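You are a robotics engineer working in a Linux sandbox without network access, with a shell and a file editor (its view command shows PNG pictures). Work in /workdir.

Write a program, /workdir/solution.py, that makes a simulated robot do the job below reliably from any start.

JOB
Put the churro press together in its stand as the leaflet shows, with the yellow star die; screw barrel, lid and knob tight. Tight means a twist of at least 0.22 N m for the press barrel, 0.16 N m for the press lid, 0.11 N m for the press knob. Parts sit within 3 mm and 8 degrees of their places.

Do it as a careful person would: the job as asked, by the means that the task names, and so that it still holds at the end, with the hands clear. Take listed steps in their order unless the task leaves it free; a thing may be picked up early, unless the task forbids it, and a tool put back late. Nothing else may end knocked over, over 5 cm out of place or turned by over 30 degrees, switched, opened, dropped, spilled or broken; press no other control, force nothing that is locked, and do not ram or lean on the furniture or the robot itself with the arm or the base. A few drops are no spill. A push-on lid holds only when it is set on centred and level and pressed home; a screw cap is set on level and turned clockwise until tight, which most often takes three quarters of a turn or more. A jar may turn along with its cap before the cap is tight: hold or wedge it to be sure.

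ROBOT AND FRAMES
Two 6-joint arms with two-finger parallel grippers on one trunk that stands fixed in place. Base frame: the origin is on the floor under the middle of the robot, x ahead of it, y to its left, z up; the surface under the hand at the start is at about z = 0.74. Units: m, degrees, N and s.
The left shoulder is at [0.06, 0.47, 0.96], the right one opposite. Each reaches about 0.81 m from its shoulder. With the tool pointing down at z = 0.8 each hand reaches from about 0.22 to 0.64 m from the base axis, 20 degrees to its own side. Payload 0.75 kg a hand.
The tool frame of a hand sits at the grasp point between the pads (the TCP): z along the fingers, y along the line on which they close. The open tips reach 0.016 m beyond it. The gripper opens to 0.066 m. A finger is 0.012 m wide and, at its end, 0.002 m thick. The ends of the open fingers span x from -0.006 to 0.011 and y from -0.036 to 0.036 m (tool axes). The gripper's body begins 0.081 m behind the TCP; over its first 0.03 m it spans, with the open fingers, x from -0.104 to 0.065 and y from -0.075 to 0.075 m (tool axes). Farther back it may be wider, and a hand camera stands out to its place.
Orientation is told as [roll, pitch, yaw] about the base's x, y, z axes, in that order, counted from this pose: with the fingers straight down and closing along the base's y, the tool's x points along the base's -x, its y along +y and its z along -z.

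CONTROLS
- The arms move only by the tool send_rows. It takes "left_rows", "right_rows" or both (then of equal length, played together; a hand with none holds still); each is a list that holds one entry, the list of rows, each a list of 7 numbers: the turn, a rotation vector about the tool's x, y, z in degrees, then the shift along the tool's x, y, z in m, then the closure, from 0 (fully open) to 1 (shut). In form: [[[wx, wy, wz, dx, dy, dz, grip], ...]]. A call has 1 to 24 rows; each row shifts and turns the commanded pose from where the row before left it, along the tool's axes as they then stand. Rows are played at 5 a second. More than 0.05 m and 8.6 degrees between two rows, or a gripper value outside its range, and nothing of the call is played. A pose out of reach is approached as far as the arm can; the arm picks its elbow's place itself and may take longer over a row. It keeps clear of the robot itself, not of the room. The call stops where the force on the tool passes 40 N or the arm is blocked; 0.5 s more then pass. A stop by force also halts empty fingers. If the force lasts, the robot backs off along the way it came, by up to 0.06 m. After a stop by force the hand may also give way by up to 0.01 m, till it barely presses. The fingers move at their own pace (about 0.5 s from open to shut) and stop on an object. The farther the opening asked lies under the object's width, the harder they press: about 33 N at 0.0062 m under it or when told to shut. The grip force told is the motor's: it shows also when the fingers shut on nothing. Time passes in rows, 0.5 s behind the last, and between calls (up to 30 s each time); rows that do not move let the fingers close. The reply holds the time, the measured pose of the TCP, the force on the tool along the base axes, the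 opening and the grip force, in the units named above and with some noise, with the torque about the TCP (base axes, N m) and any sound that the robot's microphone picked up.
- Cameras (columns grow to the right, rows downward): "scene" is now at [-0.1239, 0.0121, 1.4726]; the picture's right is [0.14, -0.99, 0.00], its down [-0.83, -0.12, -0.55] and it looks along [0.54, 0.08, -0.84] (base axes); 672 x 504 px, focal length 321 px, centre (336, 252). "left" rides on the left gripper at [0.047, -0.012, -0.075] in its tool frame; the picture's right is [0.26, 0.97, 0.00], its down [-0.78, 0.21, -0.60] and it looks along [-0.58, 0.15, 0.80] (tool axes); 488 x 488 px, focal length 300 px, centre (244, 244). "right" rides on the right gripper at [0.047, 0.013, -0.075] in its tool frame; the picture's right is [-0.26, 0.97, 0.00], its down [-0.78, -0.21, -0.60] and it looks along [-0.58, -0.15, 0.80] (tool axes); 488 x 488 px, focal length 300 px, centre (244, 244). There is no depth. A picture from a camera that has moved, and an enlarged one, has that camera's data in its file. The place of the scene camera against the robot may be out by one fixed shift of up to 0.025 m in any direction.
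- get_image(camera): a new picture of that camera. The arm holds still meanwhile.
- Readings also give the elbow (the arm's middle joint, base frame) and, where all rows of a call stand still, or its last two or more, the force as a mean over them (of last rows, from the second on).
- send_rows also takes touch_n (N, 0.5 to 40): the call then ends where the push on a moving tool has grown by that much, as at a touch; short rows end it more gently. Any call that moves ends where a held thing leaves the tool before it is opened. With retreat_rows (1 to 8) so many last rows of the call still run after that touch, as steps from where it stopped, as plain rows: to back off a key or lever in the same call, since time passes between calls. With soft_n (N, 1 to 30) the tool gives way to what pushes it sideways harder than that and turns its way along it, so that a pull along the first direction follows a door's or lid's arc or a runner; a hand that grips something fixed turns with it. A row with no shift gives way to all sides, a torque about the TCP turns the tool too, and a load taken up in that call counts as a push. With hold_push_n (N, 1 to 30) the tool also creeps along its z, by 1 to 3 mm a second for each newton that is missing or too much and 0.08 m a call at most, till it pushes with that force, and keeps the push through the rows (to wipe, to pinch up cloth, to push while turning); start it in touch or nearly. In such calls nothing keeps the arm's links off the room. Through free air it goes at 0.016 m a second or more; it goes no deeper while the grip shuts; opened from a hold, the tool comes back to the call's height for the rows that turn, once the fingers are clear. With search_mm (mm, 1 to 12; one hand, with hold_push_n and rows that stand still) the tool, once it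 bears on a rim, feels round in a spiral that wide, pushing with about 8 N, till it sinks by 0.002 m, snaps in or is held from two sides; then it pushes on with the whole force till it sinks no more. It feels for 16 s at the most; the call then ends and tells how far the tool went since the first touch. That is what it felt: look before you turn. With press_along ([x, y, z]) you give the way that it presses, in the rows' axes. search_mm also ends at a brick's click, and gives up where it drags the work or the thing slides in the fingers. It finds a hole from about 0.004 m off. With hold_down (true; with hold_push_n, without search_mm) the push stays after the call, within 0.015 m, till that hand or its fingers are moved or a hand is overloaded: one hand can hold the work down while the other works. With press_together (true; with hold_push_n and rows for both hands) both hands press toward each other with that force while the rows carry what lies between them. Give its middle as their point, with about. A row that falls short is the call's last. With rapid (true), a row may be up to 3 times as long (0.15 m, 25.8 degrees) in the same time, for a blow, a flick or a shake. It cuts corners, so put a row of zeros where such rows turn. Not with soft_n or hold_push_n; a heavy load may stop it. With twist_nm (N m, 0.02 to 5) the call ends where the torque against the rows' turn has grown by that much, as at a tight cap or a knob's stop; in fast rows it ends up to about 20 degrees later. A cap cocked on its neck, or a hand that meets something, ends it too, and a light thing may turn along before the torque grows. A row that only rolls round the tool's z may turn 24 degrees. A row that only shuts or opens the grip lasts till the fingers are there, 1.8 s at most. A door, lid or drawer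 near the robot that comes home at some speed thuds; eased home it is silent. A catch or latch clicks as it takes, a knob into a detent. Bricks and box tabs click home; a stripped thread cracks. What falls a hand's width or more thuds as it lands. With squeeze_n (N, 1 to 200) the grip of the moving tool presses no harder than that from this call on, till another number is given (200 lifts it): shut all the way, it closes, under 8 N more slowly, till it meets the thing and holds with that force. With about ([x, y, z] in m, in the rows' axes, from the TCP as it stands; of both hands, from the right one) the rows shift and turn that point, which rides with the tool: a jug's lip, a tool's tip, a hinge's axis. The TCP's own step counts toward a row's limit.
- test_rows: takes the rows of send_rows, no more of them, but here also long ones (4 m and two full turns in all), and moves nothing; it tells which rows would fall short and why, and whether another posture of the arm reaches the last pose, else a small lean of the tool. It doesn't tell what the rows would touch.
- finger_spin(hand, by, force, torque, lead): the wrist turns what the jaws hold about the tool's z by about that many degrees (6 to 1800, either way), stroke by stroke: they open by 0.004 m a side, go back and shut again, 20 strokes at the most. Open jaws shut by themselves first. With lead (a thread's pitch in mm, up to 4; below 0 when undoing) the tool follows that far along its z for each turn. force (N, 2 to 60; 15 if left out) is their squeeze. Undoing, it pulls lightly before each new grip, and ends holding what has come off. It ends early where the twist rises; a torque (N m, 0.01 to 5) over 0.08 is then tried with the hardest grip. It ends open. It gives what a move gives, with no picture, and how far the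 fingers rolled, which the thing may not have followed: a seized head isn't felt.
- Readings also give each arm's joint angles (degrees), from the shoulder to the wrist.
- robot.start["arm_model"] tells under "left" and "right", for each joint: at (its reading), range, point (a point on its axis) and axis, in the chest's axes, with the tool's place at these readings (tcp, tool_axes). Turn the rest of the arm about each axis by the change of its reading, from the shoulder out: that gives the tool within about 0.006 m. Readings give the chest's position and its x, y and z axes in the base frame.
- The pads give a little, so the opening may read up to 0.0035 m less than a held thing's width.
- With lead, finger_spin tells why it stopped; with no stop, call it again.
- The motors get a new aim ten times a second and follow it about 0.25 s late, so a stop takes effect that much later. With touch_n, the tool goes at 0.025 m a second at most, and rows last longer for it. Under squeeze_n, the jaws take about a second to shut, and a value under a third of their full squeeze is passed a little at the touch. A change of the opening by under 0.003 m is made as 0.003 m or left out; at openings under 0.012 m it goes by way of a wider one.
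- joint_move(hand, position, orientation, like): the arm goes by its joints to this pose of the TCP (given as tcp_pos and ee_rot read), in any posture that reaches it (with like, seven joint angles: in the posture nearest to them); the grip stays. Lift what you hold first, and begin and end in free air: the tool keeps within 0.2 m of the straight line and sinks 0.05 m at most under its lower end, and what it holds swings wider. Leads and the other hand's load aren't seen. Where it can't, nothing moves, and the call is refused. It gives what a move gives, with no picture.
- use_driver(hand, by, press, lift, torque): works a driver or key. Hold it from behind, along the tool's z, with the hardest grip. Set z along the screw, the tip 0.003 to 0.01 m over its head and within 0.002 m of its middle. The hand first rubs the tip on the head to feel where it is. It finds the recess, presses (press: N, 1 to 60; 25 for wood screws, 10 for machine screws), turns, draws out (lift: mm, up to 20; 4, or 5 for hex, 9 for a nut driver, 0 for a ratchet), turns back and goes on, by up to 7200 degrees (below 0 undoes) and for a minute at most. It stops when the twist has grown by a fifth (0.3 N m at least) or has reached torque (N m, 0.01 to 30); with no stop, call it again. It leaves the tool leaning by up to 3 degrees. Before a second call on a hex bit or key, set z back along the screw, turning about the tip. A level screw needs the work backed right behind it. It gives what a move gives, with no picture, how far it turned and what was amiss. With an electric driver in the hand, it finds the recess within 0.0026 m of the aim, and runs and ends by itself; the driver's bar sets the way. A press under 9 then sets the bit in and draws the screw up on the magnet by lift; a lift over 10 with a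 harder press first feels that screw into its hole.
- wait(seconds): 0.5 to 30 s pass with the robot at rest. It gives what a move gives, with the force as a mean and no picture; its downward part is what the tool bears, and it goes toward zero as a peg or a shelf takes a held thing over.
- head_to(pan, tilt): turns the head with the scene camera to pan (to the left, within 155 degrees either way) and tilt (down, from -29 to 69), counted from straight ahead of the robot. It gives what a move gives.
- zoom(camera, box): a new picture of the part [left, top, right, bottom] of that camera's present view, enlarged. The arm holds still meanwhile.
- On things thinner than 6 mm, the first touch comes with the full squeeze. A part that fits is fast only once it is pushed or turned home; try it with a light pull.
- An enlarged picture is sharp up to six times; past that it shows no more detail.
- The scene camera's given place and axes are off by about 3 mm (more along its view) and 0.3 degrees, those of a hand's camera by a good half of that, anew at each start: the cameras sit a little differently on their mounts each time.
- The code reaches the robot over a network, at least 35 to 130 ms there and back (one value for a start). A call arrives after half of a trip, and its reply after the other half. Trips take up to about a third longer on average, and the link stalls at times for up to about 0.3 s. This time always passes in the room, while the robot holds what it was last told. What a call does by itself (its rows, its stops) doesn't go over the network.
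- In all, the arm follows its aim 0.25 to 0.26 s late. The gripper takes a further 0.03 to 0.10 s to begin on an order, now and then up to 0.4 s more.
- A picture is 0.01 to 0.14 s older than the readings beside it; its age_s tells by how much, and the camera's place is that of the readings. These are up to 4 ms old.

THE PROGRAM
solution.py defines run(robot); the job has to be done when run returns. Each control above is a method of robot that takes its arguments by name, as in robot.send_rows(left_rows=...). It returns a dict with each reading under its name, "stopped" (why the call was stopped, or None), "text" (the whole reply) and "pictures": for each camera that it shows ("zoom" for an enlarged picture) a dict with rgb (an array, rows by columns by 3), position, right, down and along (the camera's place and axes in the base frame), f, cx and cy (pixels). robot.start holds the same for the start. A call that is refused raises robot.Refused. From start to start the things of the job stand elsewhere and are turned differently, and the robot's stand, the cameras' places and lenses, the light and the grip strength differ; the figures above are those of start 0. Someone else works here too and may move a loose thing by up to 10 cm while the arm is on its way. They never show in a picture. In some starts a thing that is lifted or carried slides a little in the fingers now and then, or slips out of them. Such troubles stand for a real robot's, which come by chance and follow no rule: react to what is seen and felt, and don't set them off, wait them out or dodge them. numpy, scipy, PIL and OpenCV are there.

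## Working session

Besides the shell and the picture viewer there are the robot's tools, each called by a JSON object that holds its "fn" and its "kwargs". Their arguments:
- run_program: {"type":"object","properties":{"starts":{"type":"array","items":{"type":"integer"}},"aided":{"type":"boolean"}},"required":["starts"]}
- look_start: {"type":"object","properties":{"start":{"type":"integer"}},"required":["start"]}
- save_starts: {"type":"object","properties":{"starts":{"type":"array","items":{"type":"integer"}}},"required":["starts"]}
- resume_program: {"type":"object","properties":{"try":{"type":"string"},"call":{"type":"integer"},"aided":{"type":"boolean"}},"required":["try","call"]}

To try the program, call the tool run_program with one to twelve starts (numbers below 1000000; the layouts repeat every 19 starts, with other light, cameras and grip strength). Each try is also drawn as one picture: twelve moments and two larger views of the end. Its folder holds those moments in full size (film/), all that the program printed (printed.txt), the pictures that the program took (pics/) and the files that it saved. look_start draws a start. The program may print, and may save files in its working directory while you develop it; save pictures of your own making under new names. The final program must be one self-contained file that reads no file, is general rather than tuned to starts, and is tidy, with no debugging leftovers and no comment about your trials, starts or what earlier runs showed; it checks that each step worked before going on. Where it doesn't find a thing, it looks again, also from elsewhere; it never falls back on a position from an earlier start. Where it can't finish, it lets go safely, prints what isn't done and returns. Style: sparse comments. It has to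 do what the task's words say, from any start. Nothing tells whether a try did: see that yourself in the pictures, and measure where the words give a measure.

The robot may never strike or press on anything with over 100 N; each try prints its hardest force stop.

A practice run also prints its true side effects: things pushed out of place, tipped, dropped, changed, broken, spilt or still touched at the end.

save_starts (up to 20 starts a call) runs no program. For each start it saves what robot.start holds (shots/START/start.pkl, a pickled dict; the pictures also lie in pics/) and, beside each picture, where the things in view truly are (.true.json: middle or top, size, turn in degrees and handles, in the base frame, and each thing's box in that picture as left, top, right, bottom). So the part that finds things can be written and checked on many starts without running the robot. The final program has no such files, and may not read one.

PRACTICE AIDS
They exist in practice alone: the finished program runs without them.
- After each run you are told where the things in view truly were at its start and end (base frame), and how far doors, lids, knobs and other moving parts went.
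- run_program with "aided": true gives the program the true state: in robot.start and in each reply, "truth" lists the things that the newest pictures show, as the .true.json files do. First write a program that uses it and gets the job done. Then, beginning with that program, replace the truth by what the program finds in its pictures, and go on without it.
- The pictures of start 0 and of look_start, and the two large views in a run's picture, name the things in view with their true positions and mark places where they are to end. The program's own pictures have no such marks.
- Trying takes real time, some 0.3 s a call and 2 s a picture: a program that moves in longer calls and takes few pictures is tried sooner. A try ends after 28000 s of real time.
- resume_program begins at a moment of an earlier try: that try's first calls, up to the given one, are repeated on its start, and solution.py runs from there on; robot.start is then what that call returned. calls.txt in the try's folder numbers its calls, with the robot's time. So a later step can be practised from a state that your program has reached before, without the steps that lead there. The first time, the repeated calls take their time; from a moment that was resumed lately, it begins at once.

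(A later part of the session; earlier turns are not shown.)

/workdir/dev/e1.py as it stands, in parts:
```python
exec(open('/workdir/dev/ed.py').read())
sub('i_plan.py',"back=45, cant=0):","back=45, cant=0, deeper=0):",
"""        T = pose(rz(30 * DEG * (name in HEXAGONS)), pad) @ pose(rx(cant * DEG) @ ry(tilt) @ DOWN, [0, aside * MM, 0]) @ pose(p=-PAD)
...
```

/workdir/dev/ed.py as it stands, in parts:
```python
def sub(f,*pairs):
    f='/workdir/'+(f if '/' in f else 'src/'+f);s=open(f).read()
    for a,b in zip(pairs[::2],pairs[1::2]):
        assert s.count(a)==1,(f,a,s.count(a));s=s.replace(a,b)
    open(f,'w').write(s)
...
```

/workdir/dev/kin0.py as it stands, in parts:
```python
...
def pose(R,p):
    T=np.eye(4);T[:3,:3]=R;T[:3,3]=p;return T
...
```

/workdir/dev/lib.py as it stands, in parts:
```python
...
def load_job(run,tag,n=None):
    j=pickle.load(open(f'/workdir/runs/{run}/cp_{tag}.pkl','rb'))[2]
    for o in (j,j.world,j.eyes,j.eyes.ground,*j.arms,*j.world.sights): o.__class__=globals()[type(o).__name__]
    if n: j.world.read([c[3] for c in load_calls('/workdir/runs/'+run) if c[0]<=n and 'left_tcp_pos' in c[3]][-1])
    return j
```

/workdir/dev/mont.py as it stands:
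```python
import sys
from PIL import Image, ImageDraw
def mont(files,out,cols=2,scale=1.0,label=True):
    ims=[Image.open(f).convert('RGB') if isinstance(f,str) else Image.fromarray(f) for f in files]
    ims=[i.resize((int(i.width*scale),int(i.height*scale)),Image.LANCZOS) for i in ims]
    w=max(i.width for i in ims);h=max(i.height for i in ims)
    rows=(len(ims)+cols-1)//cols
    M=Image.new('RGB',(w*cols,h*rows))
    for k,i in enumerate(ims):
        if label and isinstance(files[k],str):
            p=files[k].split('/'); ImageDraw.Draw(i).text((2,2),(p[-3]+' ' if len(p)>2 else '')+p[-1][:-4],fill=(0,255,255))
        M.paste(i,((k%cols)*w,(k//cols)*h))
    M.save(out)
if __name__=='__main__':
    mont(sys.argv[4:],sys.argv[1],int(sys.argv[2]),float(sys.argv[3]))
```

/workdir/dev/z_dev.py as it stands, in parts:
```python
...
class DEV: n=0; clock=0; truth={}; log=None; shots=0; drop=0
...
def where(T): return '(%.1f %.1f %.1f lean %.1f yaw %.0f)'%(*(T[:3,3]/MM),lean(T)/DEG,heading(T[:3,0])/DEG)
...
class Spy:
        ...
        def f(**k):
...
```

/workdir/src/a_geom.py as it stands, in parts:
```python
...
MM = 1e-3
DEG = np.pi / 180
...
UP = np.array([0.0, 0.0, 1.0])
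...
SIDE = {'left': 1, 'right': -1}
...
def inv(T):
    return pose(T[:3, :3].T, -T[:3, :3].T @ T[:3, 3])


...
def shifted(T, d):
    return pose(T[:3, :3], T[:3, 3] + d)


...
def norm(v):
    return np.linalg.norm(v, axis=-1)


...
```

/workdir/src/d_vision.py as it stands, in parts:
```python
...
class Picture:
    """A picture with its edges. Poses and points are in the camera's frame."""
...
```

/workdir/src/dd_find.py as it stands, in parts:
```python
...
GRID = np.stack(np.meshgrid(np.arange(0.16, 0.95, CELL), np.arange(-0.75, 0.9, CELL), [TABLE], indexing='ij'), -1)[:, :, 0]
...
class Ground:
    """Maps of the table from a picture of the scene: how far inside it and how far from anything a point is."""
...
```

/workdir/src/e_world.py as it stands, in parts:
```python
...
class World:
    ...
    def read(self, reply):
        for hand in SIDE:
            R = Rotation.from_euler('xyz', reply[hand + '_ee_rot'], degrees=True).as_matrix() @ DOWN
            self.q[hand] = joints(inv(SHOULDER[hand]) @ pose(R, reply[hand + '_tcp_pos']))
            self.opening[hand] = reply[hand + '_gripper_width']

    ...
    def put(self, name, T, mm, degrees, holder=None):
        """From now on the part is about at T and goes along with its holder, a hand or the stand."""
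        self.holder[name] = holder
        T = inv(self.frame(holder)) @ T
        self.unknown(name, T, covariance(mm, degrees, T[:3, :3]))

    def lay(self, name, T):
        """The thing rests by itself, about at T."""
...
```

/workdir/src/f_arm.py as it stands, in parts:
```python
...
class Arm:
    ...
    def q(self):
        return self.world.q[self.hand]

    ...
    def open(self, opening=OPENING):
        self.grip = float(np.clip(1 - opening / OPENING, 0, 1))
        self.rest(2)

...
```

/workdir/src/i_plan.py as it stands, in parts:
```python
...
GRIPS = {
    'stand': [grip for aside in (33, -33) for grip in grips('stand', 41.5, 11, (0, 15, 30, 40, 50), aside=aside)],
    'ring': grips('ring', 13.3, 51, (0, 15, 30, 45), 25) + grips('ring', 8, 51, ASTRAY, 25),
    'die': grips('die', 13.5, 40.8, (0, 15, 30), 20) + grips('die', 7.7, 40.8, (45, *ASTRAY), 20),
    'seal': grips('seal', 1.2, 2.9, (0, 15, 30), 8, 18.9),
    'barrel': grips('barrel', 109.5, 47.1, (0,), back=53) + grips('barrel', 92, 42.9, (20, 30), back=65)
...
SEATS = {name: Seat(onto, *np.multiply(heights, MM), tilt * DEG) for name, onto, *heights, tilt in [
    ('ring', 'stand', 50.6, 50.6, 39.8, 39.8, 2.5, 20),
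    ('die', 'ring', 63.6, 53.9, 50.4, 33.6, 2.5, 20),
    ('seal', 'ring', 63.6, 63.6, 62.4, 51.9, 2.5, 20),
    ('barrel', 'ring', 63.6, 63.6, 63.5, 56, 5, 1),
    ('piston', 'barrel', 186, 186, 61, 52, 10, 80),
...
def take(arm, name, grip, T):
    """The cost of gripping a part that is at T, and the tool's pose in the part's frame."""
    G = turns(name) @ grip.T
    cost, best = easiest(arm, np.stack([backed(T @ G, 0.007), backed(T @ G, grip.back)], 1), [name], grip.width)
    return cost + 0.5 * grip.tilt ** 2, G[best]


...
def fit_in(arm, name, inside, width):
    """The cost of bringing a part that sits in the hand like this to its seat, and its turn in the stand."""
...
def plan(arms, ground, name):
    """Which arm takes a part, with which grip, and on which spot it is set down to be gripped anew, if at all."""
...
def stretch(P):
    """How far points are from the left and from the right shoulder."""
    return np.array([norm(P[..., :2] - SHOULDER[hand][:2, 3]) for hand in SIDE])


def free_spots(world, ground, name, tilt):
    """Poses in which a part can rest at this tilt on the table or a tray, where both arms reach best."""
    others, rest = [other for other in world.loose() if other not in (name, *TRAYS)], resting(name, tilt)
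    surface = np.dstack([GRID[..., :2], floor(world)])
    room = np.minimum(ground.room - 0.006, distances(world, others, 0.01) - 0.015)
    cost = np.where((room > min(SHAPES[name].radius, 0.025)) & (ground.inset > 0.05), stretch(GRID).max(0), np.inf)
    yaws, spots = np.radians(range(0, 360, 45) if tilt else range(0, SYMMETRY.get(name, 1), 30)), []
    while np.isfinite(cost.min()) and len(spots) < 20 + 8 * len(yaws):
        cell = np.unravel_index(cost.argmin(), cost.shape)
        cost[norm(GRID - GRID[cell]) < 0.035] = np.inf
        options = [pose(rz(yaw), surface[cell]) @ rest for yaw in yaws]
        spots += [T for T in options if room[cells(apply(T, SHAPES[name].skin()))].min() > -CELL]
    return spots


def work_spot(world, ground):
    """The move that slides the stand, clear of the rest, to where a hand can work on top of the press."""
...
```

```bash
cd /workdir && export OPENBLAS_NUM_THREADS=1 && cat > dev/v1.py <<'E'
exec(open('/workdir/dev/lib.py').read())
j=load_job('044_start163','mount_bar',906)
w=j.world;g=j.eyes.ground;name='knob'
print({h:np.degrees(w.q[h]).round() for h in SIDE})
for n in w.holder: print(n,w.holder[n],where(w.pose(n)))
ways=[(a,gr) for a in j.arms for gr in GRIPS[name]]
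np.set_printoptions(precision=1,linewidth=200,suppress=True)
print([round(gr.tilt/DEG) for gr in GRIPS[name]])
print(np.array([take(a,name,gr,w.pose(name))[0] for a,gr in ways]).reshape(2,-1))
print(np.array([fit_in(a,name,inv(gr.T),gr.width)[0] if gr.tilt<.01 else np.inf for a,gr in ways]).reshape(2,-1))
for s in free_spots(w,g,name,0):
    t=np.array([take(a,name,gr,s)[0] for a,gr in ways]).reshape(2,-1)
    print(where(s),t[0,:7],t[1].min())
img=np.dstack([np.clip(g.room/.05,0,1),np.clip(g.inset/.1,0,1)*0.5,g.open*.5])[::-1,::-1]
cv2.imwrite('v/a.png',cv2.resize((img*255).astype(np.uint8),None,fx=2,fy=2))
E
python3 dev/v1.py
```

```text
{'left': array([  5., -22., 110.,  -0.,  92.,   6.]), 'right': array([ -5., -22., 108.,  -0.,  94.,  -5.])}
stand None (337.5 81.5 740.0 lean 0.0 yaw 83)
tray None (487.6 277.5 740.0 lean 0.0 yaw 90)
second tray None (484.7 -203.4 740.0 lean 0.0 yaw 90)
piston stand (337.3 81.6 791.8 lean 0.1 yaw 83)
barrel stand (337.4 81.6 796.0 lean 0.1 yaw 103)
lid stand (337.5 81.5 917.8 lean 0.0 yaw -123)
die stand (337.0 81.5 773.5 lean 0.2 yaw 23)
seal stand (338.6 79.9 792.3 lean 0.1 yaw -52)
green die None (442.7 196.9 748.8 lean 0.0 yaw -0)
white die None (443.4 356.9 749.0 lean 0.2 yaw -0)
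knob None (363.0 -280.5 734.4 lean 1.9 yaw 0)
piston holder None (534.9 -288.8 745.2 lean 0.2 yaw 0)
die holder None (439.5 275.0 750.0 lean 0.0 yaw -0)
ring stand (337.3 81.5 779.8 lean 0.2 yaw 20)
bar stand (336.8 81.0 962.1 lean 0.3 yaw -97)
[45, 30, 15, 0, 15, 30, 45, 135, 112, 90, 68, 68, 90, 112, 135]
[[inf inf inf inf inf inf inf inf inf inf inf inf inf inf inf]
 [1.  0.7 0.6 0.4 0.4 0.5 1.1 inf inf inf inf inf inf inf inf]]
[[inf inf inf 0.9 inf inf inf inf inf inf inf inf inf inf inf]
 [inf inf inf inf inf inf inf inf inf inf inf inf inf inf inf]]
(317.5 -18.5 740.0 lean 0.0 yaw 0) [inf 2.3 5.7 inf 2.8 inf inf] 0.5106991743630567
(352.5 -22.0 740.0 lean 0.0 yaw 0) [5.2 1.7 inf inf inf inf inf] 0.5118415259593008
(321.0 -53.5 740.0 lean 0.0 yaw 0) [inf 0.6 0.7 inf 1.  inf inf] 0.3375621653342289
(387.5 -25.5 740.0 lean 0.0 yaw 0) [2.2 2.  inf inf inf 1.8 inf] 0.3724341556796224
(356.0 -57.0 740.0 lean 0.0 yaw 0) [1.9 0.7 3.9 inf 4.  1.6 inf] 0.3204690037914716
(443.5 -1.0 740.0 lean 0.0 yaw 0) [1.  1.1 inf inf inf 1.1 1. ] 0.5949820036148047
(317.5 -88.5 740.0 lean 0.0 yaw 0) [inf 0.5 1.3 inf 1.5 inf inf] 0.31204758326833526
(422.5 -32.5 740.0 lean 0.0 yaw 0) [1.9 inf inf inf inf inf 1.8] 0.34626541162182484
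(478.5 -1.0 740.0 lean 0.0 yaw 0) [0.9 1.1 inf inf inf 1.2 1. ] 0.5612936472827414
(352.5 -92.0 740.0 lean 0.0 yaw 0) [1.2 0.8 inf inf inf 2.  inf] 0.31893514635432835
(447.0 34.0 740.0 lean 0.0 yaw 0) [0.9 0.7 1.  inf 1.1 0.7 1.4] 0.6794463572307651
(461.0 -32.5 740.0 lean 0.0 yaw 0) [1.5 inf inf inf inf inf 1.5] 0.4806930277873243
(321.0 -123.5 740.0 lean 0.0 yaw 0) [inf 0.8 inf inf inf inf inf] 0.305259047489324
(513.5 -1.0 740.0 lean 0.0 yaw 0) [1.  1.4 inf inf inf 1.5 1. ] 0.7102422685397403
(482.0 34.0 740.0 lean 0.0 yaw 0) [0.9 0.6 1.  inf 1.3 0.7 1.2] 0.8026662688835877
(496.0 -32.5 740.0 lean 0.0 yaw 0) [1.6 inf inf inf inf inf 1.6] 0.5653918130249691
(356.0 -127.0 740.0 lean 0.0 yaw 0) [1.3 1.5 inf inf inf 1.7 3.7] 0.3168440232366921
(419.0 -102.5 746.0 lean 0.0 yaw 0) [1.6 inf inf inf inf inf 1.7] 0.3567527181899899
(548.5 -1.0 740.0 lean 0.0 yaw 0) [1.3 5.  inf inf inf 5.2 1.4] 1.2241376426562625
(317.5 -158.5 740.0 lean 0.0 yaw 0) [inf  2. inf inf inf inf inf] 0.3054857851751614
(517.0 34.0 740.0 lean 0.0 yaw 0) [1.  0.7 3.9 inf 4.2 0.8 1.1] 1.2433268739604295
(531.0 -32.5 740.0 lean 0.0 yaw 0) [1.5 inf inf inf inf inf 1.6] 0.6253122395420788
(454.0 -102.5 746.0 lean 0.0 yaw 0) [inf inf inf inf inf inf inf] 0.34767564472738305
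(352.5 -162.0 740.0 lean 0.0 yaw 0) [1.5 inf inf inf inf inf 2.1] 0.3151244491819834
(317.5 184.5 740.0 lean 0.0 yaw 0) [1.  0.7 3.5 inf 0.5 0.6 1. ] inf
(583.5 -1.0 740.0 lean 0.0 yaw 0) [1.7 inf inf inf inf inf 1.9] 1.6926338370705145
(552.0 34.0 740.0 lean 0.0 yaw 0) [1.  0.8 inf inf inf 1.2 1.1] 1.7494212851949706
(422.5 -137.5 746.0 lean 0.0 yaw 0) [inf inf inf inf inf inf inf] 0.29283170197689307
```

View /workdir/runs/044_start163/film.png

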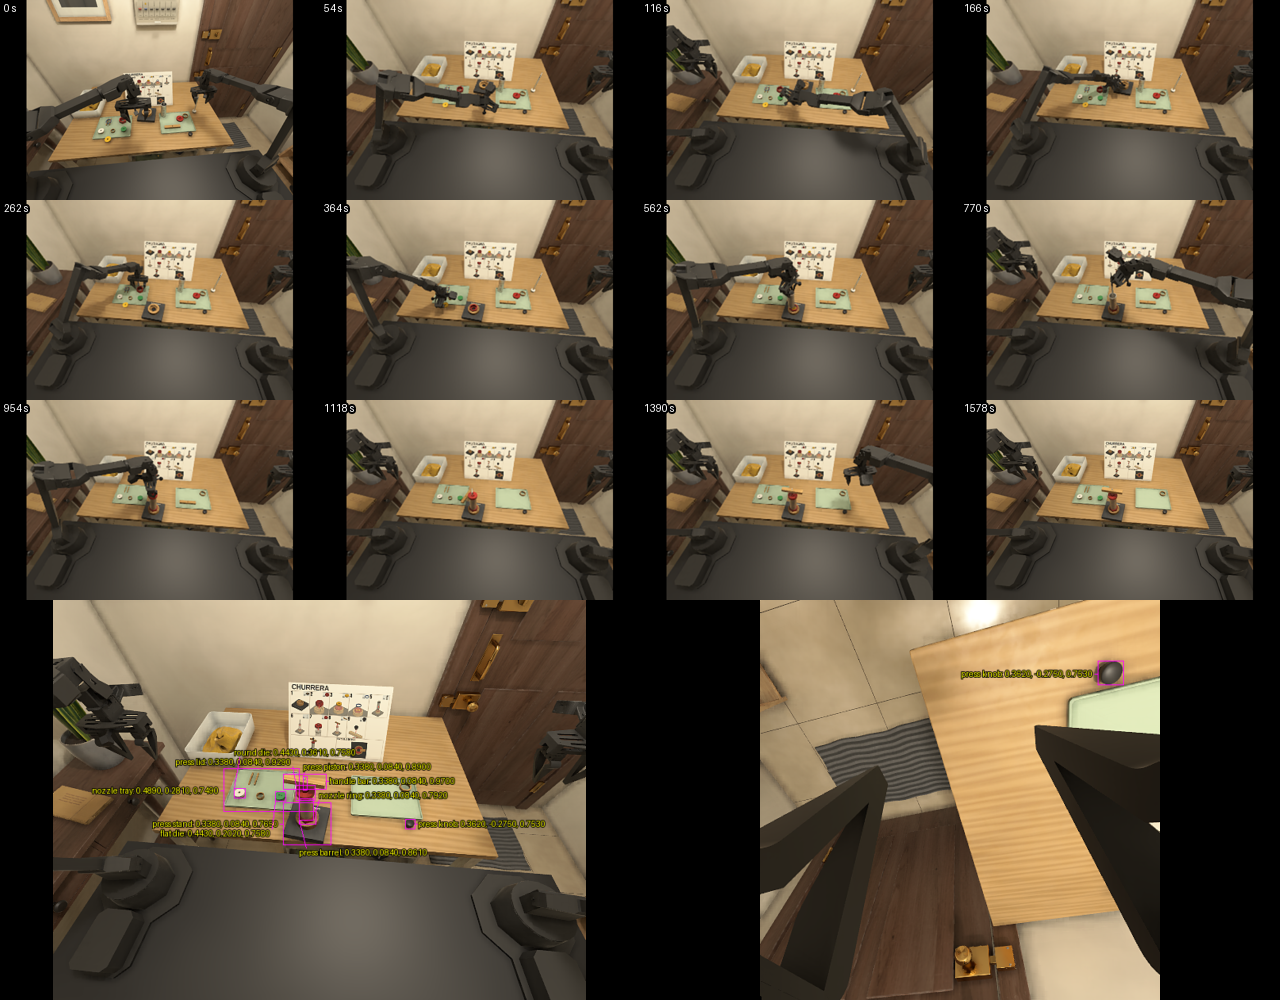

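```bash
cd /workdir && cat dev/y5.py; echo ----; cat dev/w6.py; echo ----; cat dev/ed.py; ls runs/*/cp_prepare.pkl | awk -F/ '{print $2}' | awk -F_start '{print $2%19, $0}' | sort -n -k1,1 -k2,2r | awk '{a[$1]=a[$1]" "$2} END{for(i=0;i<19;i++) print i, a[i]}'
```

```text
exec(open('/workdir/dev/lib.py').read())
done=set()
for d in sorted(glob.glob('/workdir/runs/0[23]*'))[::-1]:
    s=int(d.split('start')[1])%19
    if s in done: continue
    try: j=load_job(os.path.basename(d),'prepare');f=j.eyes.focal['scene']
    except Exception as e: continue
    fn=sorted(glob.glob(d+'/fit/*_survey.jpg'))
    if len(fn)<2: continue
    done.add(s);w=j.world
    P=Picture(dict(rgb=cv2.imread(fn[1])[...,::-1].copy(),f=4*f,cx=(336-84)*4,cy=(252-120)*4))
    g=Ground(P,w);S=w.pose('stand');m=work_spot(w,g)
    plate = (abs(np.stack(np.mgrid[-32:33, -32:33], -1) * CELL @ S[:2, :2]) < 0.07).all(-1).astype(np.uint8)
    sd=ndimage.distance_transform_edt(g.inset>0)*CELL-ndimage.distance_transform_edt(g.inset==0)*CELL
    er=cv2.erode(sd.astype(np.float32),plate)
    out=[s,os.path.basename(d),'yaw %.0f'%(heading(S[:3,0])/DEG%90),S[:2,3].round(2),'old',((S[:3,3]+m)[:2]/MM).round(),'%.3f'%stretch(S[:3,3]+m).min(),'corner inset %.0f'%(er[cells(S[:3,3]+m)]/MM)]
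    g.inset=np.where(er>0.001,1,0);m=work_spot(w,g)
    print(*out,'new',((S[:3,3]+m)[:2]/MM).round(),'%.3f'%stretch(S[:3,3]+m).min())
----
exec(open('/workdir/dev/lib.py').read())
DEV.log=open('/dev/null','w')
for run,tag,name,tilts in [('036_start148','mount_barrel','piston',[94]),('036_start135','mount_seal','barrel',[90]),('036_start136','mount_ring','die',[180,42]),('036_start141','mount_bar','knob',[180,70])]:
    j=load_job(run,tag);w=j.world;rng=np.random.default_rng(0)
    for a in j.arms: w.q[a.hand]=a.home
    F=floor(w)
    for k in range(10):
        while 1:
            p=[rng.uniform(.26,.55),rng.uniform(-.35,.2),TABLE];p[2]=F[cells(np.array(p))];yaw=rng.uniform(0,6.3)
            if not k and name=='piston': p,yaw=[.524,-.08,TABLE],101*DEG
            T=pose(rz(yaw),p)@resting(name,tilts[k%len(tilts)]*DEG)
            if w.room(apply(T,SHAPES[name].skin())[None],0,[name])[0]>-.001: break
        w.lay(name,T);t=time.time()
        try: a,g,s=plan(j.arms,j.eyes.ground,name);r=(a.hand,round(g.tilt/DEG),s is not None and where(s))
        except Trouble as e: r=e
        print(name,np.round(p[:2],2),round(yaw/DEG),round(lean(T)/DEG),r,'%.0fs'%(time.time()-t))
----
def sub(f,*pairs):
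    f='/workdir/'+(f if '/' in f else 'src/'+f);s=open(f).read()
    for a,b in zip(pairs[::2],pairs[1::2]):
        assert s.count(a)==1,(f,a,s.count(a));s=s.replace(a,b)
    open(f,'w').write(s)
def cut(f,a,b,new):
    f='/workdir/'+(f if '/' in f else 'src/'+f);s=open(f).read();i=s.index(a);j=s.index(b,i) if b else len(s);open(f,'w').write(s[:i]+new+s[j:])
0  036_start133 031_start114 028_start76 026_start57 022_start0
1  044_start153 029_start96 028_start58
2  044_start154 036_start135 031_start116 029_start97 028_start59
3  036_start136 031_start117 028_start60 022_start3
4  036_start137 029_start99
5  044_start157 029_start100 022_start5
6  036_start139 031_start101 029_start101
7  044_start159 036_start140 029_start102 028_start64
8  044_start160 036_start141 031_start103 029_start103
9  044_start161 036_start142 029_start104 028_start66
10  044_start162 036_start143 031_start124 028_start86 026_start67 022_start10
11  044_start163 036_start144 031_start106 029_start106
12  044_start164 031_start126 026_start69 022_start12
13  036_start146 029_start108
14  031_start128 028_start71
15  044_start167 036_start148 031_start129 029_start110 028_start72
16  044_start168 031_start130 028_start73 022_start16
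17  044_start169 029_start112
18  031_start113
```

```bash
cd /workdir && cat src/e_world.py src/f_arm.py
```

```text
# ------------------------------------------------------------- world model

def covariance(mm, degrees, R=np.eye(3)):
    """Of a pose with axes R, from its doubt along and about its parent's axes."""
    sd = np.r_[np.ones(3) * mm * MM, np.ones(3) * degrees * DEG]
    A = np.kron(np.eye(2), R)
    return A.T @ np.diag(sd ** 2) @ A


TRUNK = [(Shape().solid(rectangle(626, 1220), 0, 102), pose(p=[-0.13, 0, TABLE]))] + [
    (Shape().solid(88, 90, 165).solid(62, 90, 260), pose(p=[*T[:2, 3], TABLE])) for T in SHOULDER.values()]


class Sight:
    """A part's pose as one camera saw it, linearised about the present estimate."""

    def __init__(self, eye, thing, fit):
        self.eye, self.thing, self.T, self.at = eye, thing, fit.T, None
        ray = np.r_[max(0.002, 0.8 * fit.blur) * inv(fit.T)[:3, 3], 0, 0, 0]
        floor = (covariance(0.15, 0.15) + np.outer(ray, ray)) / max(fit.share, 0.2)
        self.info = np.linalg.inv(np.linalg.inv(fit.info + 1e-2 * np.eye(6)) + floor)

    def error(self, world):
        if self.at is None or abs(world.x[self.index] - self.at).max() > 0.002:
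            T, self.J, self.index = world.predict(self.eye, self.thing)
            self.miss, self.at = offset(self.T, T), world.x[self.index]
        return self.miss + self.J @ (world.x[self.index] - self.at)


class World:
    """Where the parts are, and how arms and cameras differ from their readings, fitted to all sightings."""

    def __init__(self):
        self.x, self.cov, self.prior = np.zeros(0), np.zeros((0, 0)), np.zeros((0, 0))
        self.slot, self.guess, self.sights = {}, [], []
        self.holder, self.keep_out, self.offered = {}, [], set()
        self.q, self.opening = {}, {}
        for hand in SIDE:
            self.unknown((hand, 'joints'), None, np.diag(np.radians([1.2, 0.8, 0.8, 3, 2, 3]) ** 2))
            self.unknown((hand, 'base'), SHOULDER[hand], covariance([3, 3, 2], [0.35, 0.35, 0.01]))
            self.unknown(hand, MOUNT[hand], covariance(1.8, 0.2))

    def read(self, reply):
        for hand in SIDE:
            R = Rotation.from_euler('xyz', reply[hand + '_ee_rot'], degrees=True).as_matrix() @ DOWN
            self.q[hand] = joints(inv(SHOULDER[hand]) @ pose(R, reply[hand + '_tcp_pos']))
            self.opening[hand] = reply[hand + '_gripper_width']

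    def unknown(self, key, T, cov):
        self.slot[key] = len(self.guess)
        self.guess.append(T)
        self.x = np.r_[self.x, np.zeros(6)]
        self.cov, self.prior = block_diag(self.cov, cov), block_diag(self.prior, np.linalg.inv(cov))

    def put(self, name, T, mm, degrees, holder=None):
        """From now on the part is about at T and goes along with its holder, a hand or the stand."""
        self.holder[name] = holder
        T = inv(self.frame(holder)) @ T
        self.unknown(name, T, covariance(mm, degrees, T[:3, :3]))

    def lay(self, name, T):
        """The thing rests by itself, about at T."""
        if name in HEAVY:
            self.put(name, pose(levelled(T)[:3, :3], [*T[:2, 3], TABLE]), [30, 30, 0.1], [0.05, 0.05, 10])
        elif name in self.offered and norm((inv(self.pose('stand')) @ T)[:2, 3]) < 0.005:
            self.put(name, T, [10, 10, 6], 4, 'stand')
        elif lean(T) < 4 * DEG:
            self.put(name, levelled(T), [30, 30, 6], [1, 1, 10])
        else:
            self.put(name, T, [30, 30, 6], 8)

    def forget(self, name):
        self.put(name, self.pose(name), 50, 30)
        del self.holder[name]

    def value(self, slot):
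        return nudged(self.guess[slot], self.x[6 * slot:6 * slot + 6])

    def local(self, key):
        return self.value(self.slot[key])

    def zeros(self, hand):
        return self.x.reshape(-1, 6)[self.slot[hand, 'joints']]

    def links(self, hand, q=None):
        return self.local((hand, 'base')) @ frames((self.q[hand] if q is None else q) + self.zeros(hand))

    def tool(self, hand, q=None):
        return self.links(hand, q)[..., -1, :, :]

    def joints(self, hand, T):
        return joints(inv(self.local((hand, 'base'))) @ T) - self.zeros(hand)

    def frame(self, holder):
        return self.tool(holder) if holder in SIDE else self.local(holder) if holder else pose()

    def carrier(self, key):
        holder = key if key in SIDE else self.holder.get(key)
        return self.slot[key], holder, self.q[holder] if holder in SIDE else self.slot.get(holder)

    def pose(self, key):
        """Of a part or a camera, in the room."""
        return self.frame(self.carrier(key)[1]) @ self.local(key)

    def loose(self):
        return [name for name, holder in self.holder.items() if holder is None]

    def held(self, hand):
        return next((name for name, holder in self.holder.items() if holder == hand), None)

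    def chain(self, slot, holder, state):
        T, motions = self.value(slot), {}
        if holder in SIDE:
            F = self.links(holder, state)
            T = F[-1] @ T
            motions = {self.slot[holder, 'base']: adjoint(self.local((holder, 'base'))),
                       self.slot[holder, 'joints']: jacobian(F, np.zeros(3))}
        elif holder:
            T, motions = self.value(state) @ T, {state: adjoint(self.value(state))}
        return T, {**motions, slot: adjoint(T)}

    def predict(self, eye, thing):
        """A thing's pose in a camera's frame, and its derivative by the unknowns at index."""
        (C, ours), (T, its) = self.chain(*eye), self.chain(*thing)
        slots = sorted({*ours, *its})
        J = adjoint(inv(T)) @ np.hstack([its.get(k, 0) - ours.get(k, 0) for k in slots])
        return inv(C) @ T, J, (6 * np.array(slots)[:, None] + np.arange(6)).ravel()

    def expect(self, camera, name, q=None):
        eye = self.carrier(camera) if q is None else (self.slot[camera], camera, q)
        T, J, index = self.predict(eye, self.carrier(name))
        return T, J @ self.cov[np.ix_(index, index)] @ J.T

    def sight(self, camera, name, fit):
        rough = fit._replace(info=fit.info / 500)
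        return Sight(self.carrier(camera), self.carrier(name), rough if name in ROUGH else fit)

    def surprise(self, camera, name, fit):
        sight = self.sight(camera, name, fit)
        miss = sight.error(self)
        return miss @ np.linalg.solve(self.expect(camera, name)[1] + np.linalg.inv(sight.info), miss)

    def learn(self, camera, name, fit):
        self.sights.append(self.sight(camera, name, fit))
        for round_ in range(3):
            H, g = self.prior.copy(), self.prior @ self.x
            for sight in self.sights:
                miss = sight.error(self)
                new = round_ == 0 and sight is self.sights[-1]
                A = sight.J.T @ sight.info / (1 if new else 1 + miss @ sight.info @ miss / 15)
                H[np.ix_(sight.index, sight.index)] += A @ sight.J
                g[sight.index] += A @ miss
            self.x = self.x - np.linalg.solve(H, g)
        self.cov = np.linalg.inv(H)

    def bodies(self, skip=()):
        return TRUNK + [(SHAPES[name], self.pose(name)) for name, holder in self.holder.items()
                        if name not in skip and (holder != 'stand' or holder in self.holder)]

    def laden(self, name):
        """A thing's shape, with the parts that it carries as solids that hide its edges."""
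        shape, heights = copy(SHAPES[name]), {part: self.local(part)[2, 3] for part in self.holder}
        shape.solids = shape.solids + [(section, z0 + z, z1 + z, hole) for part, z in heights.items()
                                       if self.holder[part] == name for section, z0, z1, hole in SHAPES[part].solids]
        return shape

    def room(self, centres, radii, skip=()):
        """The least distance, up to 5 cm, from each set of balls to the things in the room."""
        P = centres.reshape(-1, 3)
        r = np.broadcast_to(radii, centres.shape[:-1]).ravel()
        least = np.minimum(P[:, 2] - r - TABLE, 0.05)
        for shape, T in self.bodies(skip) + self.keep_out:
            middle, size = apply(T, shape.middle), shape.size + 0.05
            near = np.flatnonzero(abs(P[:, 1] - middle[1]) < size + r)
            near = near[norm(P[near] - middle) < size + r[near]]
            least[near] = np.minimum(least[near], shape.distance(apply(inv(T), P[near])) - r[near])
        return least.reshape(centres.shape[:-1]).min(-1)

    def screen(self, camera, skip):
        """A function that tells which points, in the camera's frame, something else hides."""
        C = self.pose(camera)
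        bodies = [(shape, inv(T) @ C) for shape, T in self.bodies(skip)]
        middles = np.array([apply(inv(M), shape.middle) for shape, M in bodies])
        sizes = np.array([shape.size for shape, _ in bodies])
        hands = [(inv(self.tool(hand)) @ C, self.opening[hand]) for hand in SIDE]
        arms = [arm_balls(self.links(hand), hand_balls(0)) for hand in SIDE if hand != camera]

        def hidden(Q):
            Q = Q - 0.003 * unit(Q)
            near = balls_hide(Q, np.zeros(3), middles, sizes).any(0)
            masks = [shape.hides(apply(M, Q), M[:3, 3], 0.2 * MM) for (shape, M), ok in zip(bodies, near) if ok]
            masks += [fingers_hide(apply(M, Q), M[:3, 3], opening) for M, opening in hands]
            masks += [balls_hide(apply(C, Q), C[:3, 3], centres[r > 0], r[r > 0]).any(1) for centres, r in arms]
            return np.any(masks, 0)
        return hidden


# -------------------------------------------------------------------- arms

RUN_UP = 0.017
STIFFNESS = np.array([100, 265, 227, 78, 37, 10])


def friction(q):
    """How far each joint's aim may move either way before the joint follows."""
    return DEG * np.array([0.15, 0.45 + 1.1 * norm(frames(q)[4, :2, 3]), 0.35, 0.12, 0.15, 0.15])


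def lead(q, slack):
    """How far the aims lie ahead of the joints, by sag and by where each stands in its friction band."""
    return slack * friction(q) - DEG * np.array([0, 2.6 * norm(frames(q)[4, :2, 3]) - 0.2, 0.35, 0, 0, 0])


def polyline(corners):
    steps = [np.linspace(a, b, 2 + int(abs(b - a)[:5].max() / (1.5 * DEG) + abs(b - a)[5] / (8 * DEG)))[1:]
             for a, b in zip(corners, corners[1:])]
    return np.vstack([corners[0], *steps])


class Arm:
    def __init__(self, robot, world, hand):
        self.robot, self.world, self.hand = robot, world, hand
        self.reply, self.aim, self.grip = robot.start, self.q, 0.0
        self.bias, self.lost = np.zeros(6), True
        self.home = joints(pose(DOWN, [0.24, 0.02 * SIDE[hand], 0.12]))
        self.random, self.failures = np.random.default_rng(0), Counter()

    @property
    def q(self):
        return self.world.q[self.hand]

    @property
    def tool(self):
        return self.world.tool(self.hand)

    @property
    def opening(self):
        return self.world.opening[self.hand]

    @property
    def gripping(self):
        return self.grip == 1 and self.opening > 0.55 * MM

    @property
    def force(self):
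        return self.reply[self.hand + '_wrist_force']

    @property
    def twist(self):
        return float(np.dot(self.reply[self.hand + '_moment'], self.tool[:3, 2]))

    def call(self, control, **arguments):
        self.reply = getattr(self.robot, control)(**arguments)
        self.world.read(self.reply)
        return self.reply

    def play(self, aims, **options):
        """Sends aims for the joints as rows."""
        T, rows = frames(np.vstack([self.aim, aims]))[:, -1], []
        for A, B in zip(T, T[1:]):
            d = offset(A, B).round(9)
            pieces = math.ceil(max(norm(d[:3]) / 0.045, norm(d[3:]) / (8.4 * DEG if d[:5].any() else 22 * DEG), 1))
            for k in range(pieces):
                d = offset(blend(A, B, k / pieces), blend(A, B, (k + 1) / pieces)).round(9)
                rows.append(np.r_[np.degrees(d[3:]), d[:3], self.grip].tolist())
        self.aim = aims[-1]
        for first in range(0, len(rows), 24):
            reply = self.call('send_rows', **{self.hand + '_rows': [rows[first:first + 24]]}, **options)
            if reply['stopped'] or 'out of reach' in reply['text']:
                note('STOP', self.hand, reply['stopped'], extra_text(reply))
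                self.aim, self.lost = self.q, True
                self.regain_aim()
                raise Trouble(f'the {self.hand} arm was stopped')

    def regain_aim(self):
        """After a stop the robot's own aim is unknown; a move to a given pose sets it again."""
        aim = self.q + lead(self.q, 0)
        T = SHOULDER[self.hand] @ frames(aim)[-1]
        angles = Rotation.from_matrix(T[:3, :3] @ DOWN).as_euler('xyz', degrees=True)
        try:
            self.call('joint_move', hand=self.hand, position=T[:3, 3].tolist(), orientation=angles.tolist(),
                      like=self.reply[self.hand + '_joint angles'])
        except self.robot.Refused as refusal:
            note('regain refused', refusal)
            return
        note('regained', np.degrees(self.q - aim))
        self.aim, self.bias, self.lost = aim, np.zeros(6), False

    def rest(self, rows=1, **options):
        self.play([self.aim] * rows, **options)

    def slack(self):
        """Where each joint's aim stands in its friction band, from -1 to 1."""
        return np.clip((self.aim - self.q - self.bias - lead(self.q, 0)) / friction(self.q), -1, 1)

    def relax(self):
        """Takes back whatever push the arm has built up."""
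        self.play(np.linspace(self.aim, self.q + self.bias + lead(self.q, self.slack() / 4), 4)[1:])

    def open(self, opening=OPENING):
        self.grip = float(np.clip(1 - opening / OPENING, 0, 1))
        self.rest(2)

    def close(self, force):
        self.grip = 1.0
        self.rest(4, squeeze_n=force)

    def follow(self, path, pace=1.0, **options):
        T = frames(path)[:, -1]
        turn = np.arccos(np.clip(((T[1:, :3, :3] * T[:-1, :3, :3]).sum((1, 2)) - 1) / 2, -1, 1))
        cost = np.max([norm(np.diff(T[:, :3, 3], axis=0)) / 0.034, turn / (7 * DEG),
                       abs(np.diff(path, axis=0)).max(1) / (8 * DEG)], 0)
        clock = np.r_[0, np.cumsum(cost + 1e-9)] / pace
        ticks = np.arange(1, math.ceil(clock[-1]) + 3)
        speed = np.minimum(np.minimum(ticks, ticks[::-1]), 3)
        path = np.stack([np.interp(np.cumsum(speed) / speed.sum() * clock[-1], clock, j) for j in path.T], 1)
        aims, slack = [], self.slack()
        for before, q in zip(np.vstack([self.q, path]), path):
            slack = np.clip(slack + np.clip(8 * (q - before) / friction(q), -0.9, 0.9), -1, 1)
            self.bias = self.bias * np.exp(-abs(q - before)[:5].max() / 0.5)
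            aims.append(q + lead(q, slack) + self.bias)
        self.play(aims + aims[-1:], **options)

    def clearance(self, q, skip=(), opening=None, load=None):
        """How near the arm, with what it holds or with load = (part, pose in hand), comes to anything."""
        world, other = self.world, OTHER[self.hand]
        balls, held = hand_balls(self.opening if opening is None else opening), world.held(self.hand)
        if load or held:
            held, inside = load or (held, world.local(held))
            skin = apply(inside, SHAPES[held].skin())
            balls = np.vstack([balls, np.c_[skin, np.zeros(len(skin))]]) if held not in skip else balls
        centres, radii = arm_balls(world.links(self.hand, q), balls)
        theirs, sizes = arm_balls(world.links(other), hand_balls(world.opening[other]))
        few = (sizes > 0) | (np.arange(len(sizes)) % 7 == 0)
        apart = (cdist(centres.reshape(-1, 3), theirs[few]) - sizes[few]).min(1).reshape(centres.shape[:-1]) - radii
        return np.minimum(world.room(centres, radii, (*skip, held)), apart.min(-1))

    def route(self, goal, margin):
        """A path for the joints that keeps clear of everything, by the margin if it can."""
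        world, ends = self.world, np.array([self.q, goal])
        room, spots = self.clearance(ends), world.tool(self.hand, ends)[:, None, :3, 3]

        def exits(q, slant):
            T, way = world.tool(self.hand, q), UP + slant * np.r_[self.random.normal(size=2), 0]
            lifted = [world.joints(self.hand, shifted(T, way * z)) for z in (0.04, 0.09, 0.15, 0.22)]
            return [q, *np.clip(lifted, LOWEST, HIGHEST), np.r_[q[0], self.home[1:5], q[5]]]

        def length(corners):
            return norm(np.diff(corners, axis=0) * [1, 1, 0.8, 0.4, 0.4, 0.2]).sum() + 0.3 * len(corners)

        for share, slant in (1, 0), (0.6, 0), *3 * [(0.6, 0.4)], (0.3, 0), *6 * [(0.3, 0.5)]:
            ways = [[self.q, a, b, goal] for a in exits(self.q, slant) for b in exits(goal, slant)]
            for way in ways * (1 if slant else 4):
                middle = (way[1] + way[2]) / 2 + self.random.normal(0, [0.3, 0.3, 0.3, 0.4, 0.4, 0.8])
                ways.append([*way[:2], np.clip(middle, LOWEST, HIGHEST), *way[2:]])
            for path in map(polyline, sorted(ways, key=length)):
                gone = norm(world.tool(self.hand, path)[:, :3, 3] - spots)
                needed = np.minimum((room[:, None] + 0.15 * share * gone).min(0) - 0.003, share * margin)
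                if (self.clearance(path) > needed).all():
                    note_route(share, slant)
                    return path
        raise Trouble(f'the {self.hand} arm finds no clear way')

    def travel(self, goal, margin=0.02):
        if self.lost:
            self.regain_aim()
        self.follow(self.route(goal, margin), 0.8 if self.world.held(self.hand) else 1.0)
        note('  travel', self.hand, np.degrees(self.q).round(), 'miss', np.degrees(self.q - goal))

    def park(self):
        if abs(self.q - self.home).max() > 0.1:
            self.travel(self.home, 0.03)

    def line(self, goal):
        return self.world.joints(self.hand, np.array([blend(self.tool, goal, t) for t in np.linspace(0, 1, 20)]))

    def glide(self, goal, speed=0.05, **options):
        self.follow(self.line(goal), speed / 0.17, **options)

    def miss(self, goal, point):
        T = self.tool
        return np.r_[apply(goal, point) - apply(T, point), rotvec(goal[:3, :3] @ T[:3, :3].T)]

    def shift(self, shifts, **options):
        """Shifts the aim without turning it, which the arm follows most steadily."""
        T = frames(self.aim)[-1]
        self.play(joints(np.array([shifted(T, d) for d in shifts])), **options)

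    def line_up(self, goal, point, way=-UP, within=0.6 * MM):
        """Puts a point of the tool on a line through its goal. Runs at it anew each time, so that friction acts alike."""
        self.glide(shifted(goal, -way * np.clip(0.3 * self.miss(goal, point)[:3] @ way, 0, 0.008)))
        F = self.world.links(self.hand)
        rates = np.linalg.inv(jacobian(F, F[-1, :3, 3]))[:3, :3]
        slack = np.r_[np.where(rates @ way < 0, -1, 1), self.slack()[3:]]
        aim = self.aim + (slack - self.slack()) * friction(self.q)
        lacking = np.maximum(2 * friction(self.q)[:3] + 0.4 * DEG - abs(rates @ way) * RUN_UP, 0)
        back, aside = -RUN_UP * way, -np.linalg.solve(rates, slack[:3] * lacking)
        run = [0.6 * back, back + aside / 2, back + aside, back + aside, *np.outer([1, 0.7, 0.45, 0.25, 0.1, 0], back)]
        overrun = 0.5 * max(jacobian(F, F[-1, :3, 3])[:3] @ (aim - self.aim) @ way, 0)
        for attempt in range(8):
            miss = self.miss(goal, point)
            note('    line up', show(miss))
            ahead, askew = miss[:3] @ way, 0 < attempt < 4 and norm(miss[3:]) > 0.7 * DEG
            off = miss[:3] - ahead * way
            if attempt and not askew and norm(off) < within * (1 + attempt / 10):
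                break
            mend = off * (0.6 if attempt > 1 and norm(off) < 1.5 * MM else 1)
            mend += way * (min(ahead + 0.002, 0) if attempt else ahead - overrun)
            turn, A = rot(miss[3:] * askew), frames(self.aim if attempt else aim)[-1]
            A = pose(turn @ A[:3, :3], apply(A, point) + mend) @ pose(p=-point)
            self.play(joints(np.array([shifted(A, d) for d in run])))
        self.bias = self.aim - self.q - lead(self.q, slack)

    def lower(self, goal, point, way=-UP, step=1.5 * MM, push=4 * MM):
        """Goes on to goal in small steps, and gives 0, unless it comes to bear on something: then the way that is left."""
        pushed, miss, free = 0.0, self.miss(goal, point)[:3], 0.0
        while (left := miss @ way) > step / 4:
            load = -way @ self.force
            free = min(free, load) if pushed else load
            if pushed > push + step / 4 + (-0.5 * MM if load > free + 2.5 else 5 * MM):
                return left
            meant = min(step, left)
            self.shift([way * meant + (miss - left * way) * (0.35 if pushed < 2 * MM else 0.2)])
            miss = self.miss(goal, point)[:3]
            pushed = max(0.0, pushed + meant - 1.3 * max(left - miss @ way, 0))
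            note('    lower', show(self.miss(goal, point)), 'pushed %.1f' % (pushed / MM), self.reply[self.hand + '_wrist_force'])
        return 0

    def tow(self, goal, point):
        """Pulls something along the table until a point of the tool is at its goal."""
        way, lag = unit(self.miss(goal, point)[:3] * [1, 1, 0]), np.zeros(3)
        self.shift([UP * 0.008])
        while (left := self.miss(goal, point)[:3] * [1, 1, 0]) @ way > 0.003:
            if norm(lag) > 0.055:
                raise Trouble('the stand does not slide')
            step = unit(left) * min(0.015, norm(left))
            self.shift(np.outer([0.25, 0.5, 0.75, 1], step))
            lag += step - left + self.miss(goal, point)[:3] * [1, 1, 0]
            note('    tow', show(self.miss(goal, point)), lag / MM, self.reply[self.hand + '_wrist_force'], self.opening)
            if not self.gripping:
                raise Trouble('the fingers slid off the stand')

    def press(self, force):
        """Leans down harder by so many newtons."""
        F = frames(self.q)
        give = jacobian(F, F[-1, :3, 3])[2] * -force / STIFFNESS
        self.play(self.aim + np.outer([0.25, 0.5, 0.75, 1], give))

    def roll(self, angle, step=12 * DEG, sink=0.0, **options):
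        """Turns the wrist clockwise, seen from behind, while the aim sinks."""
        T, rows = frames(self.aim)[-1], math.ceil(abs(angle) / step)
        share = np.arange(1, rows + 1) / rows
        self.play([joints(shifted(T @ pose(rz(angle * t)), -UP * sink * t)) for t in share], **options)
```

```bash
cd /workdir && export OPENBLAS_NUM_THREADS=1 && rm -rf dev/src_old10 && cp -r src dev/src_old10 && python3 - <<'E'
exec(open('/workdir/dev/ed.py').read())
sub('i_plan.py','len(spots) < 20 + 8 * len(yaws)','len(spots) < 40 + 8 * len(yaws)',
'cost[norm(GRID - GRID[cell]) < 0.035] = np.inf','cost[norm(GRID - GRID[cell]) < 0.03 + 0.2 * abs(GRID[cell][1])] = np.inf',
'on the table or a tray, where both arms reach best."""','on the table or a tray, most of them where both arms reach."""')
E
cat > dev/v2.py <<'E'
exec(open('/workdir/dev/lib.py').read())
DEV.log=open('/dev/null','w')
done=set()
for d in sorted(glob.glob('/workdir/runs/0[234]*'))[::-1]:
    s=int(d.split('start')[1])%19
    if s in done or s%2!=int(sys.argv[1]): continue
    try: j=load_job(os.path.basename(d),'prepare');f=j.eyes.focal['scene']
    except Exception as e: continue
    fn=sorted(glob.glob(d+'/fit/*_survey.jpg'))
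    if len(fn)<2: continue
    done.add(s);w=j.world;w.offered=set()
    for a in j.arms: w.q[a.hand]=a.home;a.failures=Counter()
    P=Picture(dict(rgb=cv2.imread(fn[1])[...,::-1].copy(),f=4*f,cx=(336-84)*4,cy=(252-120)*4))
    g=Ground(P,w);S=w.pose('stand');m=work_spot(w,g);w.lay('stand',shifted(S,m));S=w.pose('stand')
    out=[s,os.path.basename(d),(S[:2,3]/MM).round(),'%.3f'%stretch(S[:3,3]).min()];t=time.time()
    for name in SEATS:
        if name not in w.holder: out.append(name+'?');w.put(name,shifted(S,UP*SEATS[name].rest),1,1,'stand');continue
        txt=name+':'
        for k in range(5):
            try: a,gr,spot=plan(j.arms,g,name)
            except Trouble: txt+='FAIL';break
            txt+=a.hand[0]+'%.0f(%.1f)'%(gr.tilt/DEG,take(a,name,gr,w.pose(name))[0])
            if spot is None: c,turn=fit_in(a,name,inv(gr.T),gr.width);txt+='[%.1f]'%c;break
            w.lay(name,spot);txt+='>'
        if '>' in txt or 'FAIL' in txt or c>1.5: out.append(txt)
        w.put(name,shifted(S@turn,UP*SEATS[name].rest),1,1,'stand')
    print(*out,'%.0fs'%(time.time()-t),flush=True)
E
(python3 dev/v2.py 0 > /tmp/a0.txt 2>&1 &) ; python3 dev/v2.py 1 > /tmp/a1.txt 2>&1; sleep 20; cat /tmp/a0.txt /tmp/a1.txt | sort -n
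```

```text
0 036_start133 [311. 121.] 0.429 barrel:r20(0.1)>l0(0.2)[0.2] lid:r0(0.5)>l0(0.4)[0.6] knob:r15(0.4)>l0(0.8)[0.5] 12s
1 044_start153 [290.  83.] 0.450 barrel:r30(1.0)>l0(0.6)[0.2] lid:r15(0.4)>l0(0.6)[0.6] knob:r0(0.3)>l30(0.8)>l0(0.3)[0.4] 16s
2 044_start154 [293. -40.] 0.490 2s
3 036_start136 [279. -50.] 0.474 ring:l0(0.3)[1.7] die:l0(0.2)[1.9] 1s
4 036_start137 [297. 111.] 0.430 barrel:r20(0.1)>l0(0.4)[0.2] lid:r0(0.5)>l0(0.5)[0.6] bar:r30(0.8)[2.2] knob:r0(0.4)>l0(1.3)[0.4] 15s
5 044_start157 [374. 210.] 0.407 lid:r30(0.6)>l0(0.4)[0.6] knob:r15(0.4)>l0(0.7)[0.4] 9s
6 036_start139 [297.  69.] 0.466 seal:FAIL barrel:r30(0.2)>l0(0.3)[0.2] lid:r15(0.5)>l0(0.9)[0.7] 9s
7 044_start159 [300.  58.] 0.476 barrel:r45(1.1)>l0(0.6)[0.2] lid:r30(0.8)>l0(1.1)[0.9] knob:r30(0.5)>l0(0.8)[0.9] 13s
8 044_start160 [297.  76.] 0.460 barrel:r20(0.1)>l0(0.7)[0.2] lid:r0(0.4)>l0(1.3)[0.6] knob:r30(0.7)>l0(0.6)[0.6] 16s
9 044_start161 [314. 125.] 0.428 barrel:r75(1.5)>l0(0.1)[0.2] lid:r0(0.4)>l0(0.4)[0.6] knob:r0(0.4)>l0(0.5)[0.4] 13s
10 044_start162 [340. 148.] 0.427 barrel:r60(1.3)>l0(1.5)[0.2] lid:l30(0.8)>l0(0.8)[0.6] knob:r15(0.5)>l0(0.4)[0.4] 12s
11 044_start163 [342.  83.] 0.479 barrel:r45(0.6)>l0(0.0)[0.2] lid:r15(0.5)>l0(1.2)[0.9] knob:r0(0.3)>l15(0.6)>l0(0.3)[0.9] 19s
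12 044_start164 [328. -43.] 0.504 barrel:r20(0.3)>r0(0.0)[0.4] lid:r0(0.4)[2.5] knob:r0(0.3)[3.2] 5s
13 036_start146 [374. 177.] 0.429 barrel:r20(0.1)>l0(0.0)[0.2] lid:r0(0.4)>l0(0.4)[0.6] knob:r68(1.1)>l45(1.0)>l0(0.3)[0.5] 28s
14 031_start128 [286. -47.] 0.480 ring:l0(0.3)[1.5] die:l0(0.3)[1.7] 1s
15 044_start167 [293. -54.] 0.477 barrel:r75(3.5)>r0(0.0)[0.2] knob:r45(1.3)>r0(0.3)[1.0] 11s
16 044_start168 [ 290. -110.] 0.427 ring:l15(0.4)[1.6] die:l15(0.6)[1.7] barrel:r45(1.3)>r0(0.0)[0.2] 5s
17 044_start169 [374. 177.] 0.429 barrel:l45(1.0)>l0(0.0)[0.2] piston:r15(0.0)>l15(0.0)[0.3] lid:r15(0.5)>l0(0.4)[0.6] knob:r15(0.5)>l0(0.3)[0.5] 19s
18 031_start113 [353. 156.] 0.429 barrel:l20(0.1)>l0(0.0)[0.2] lid:r15(0.5)>l0(0.4)[0.6] knob:r15(0.5)>l0(0.3)[0.5] 12s
```

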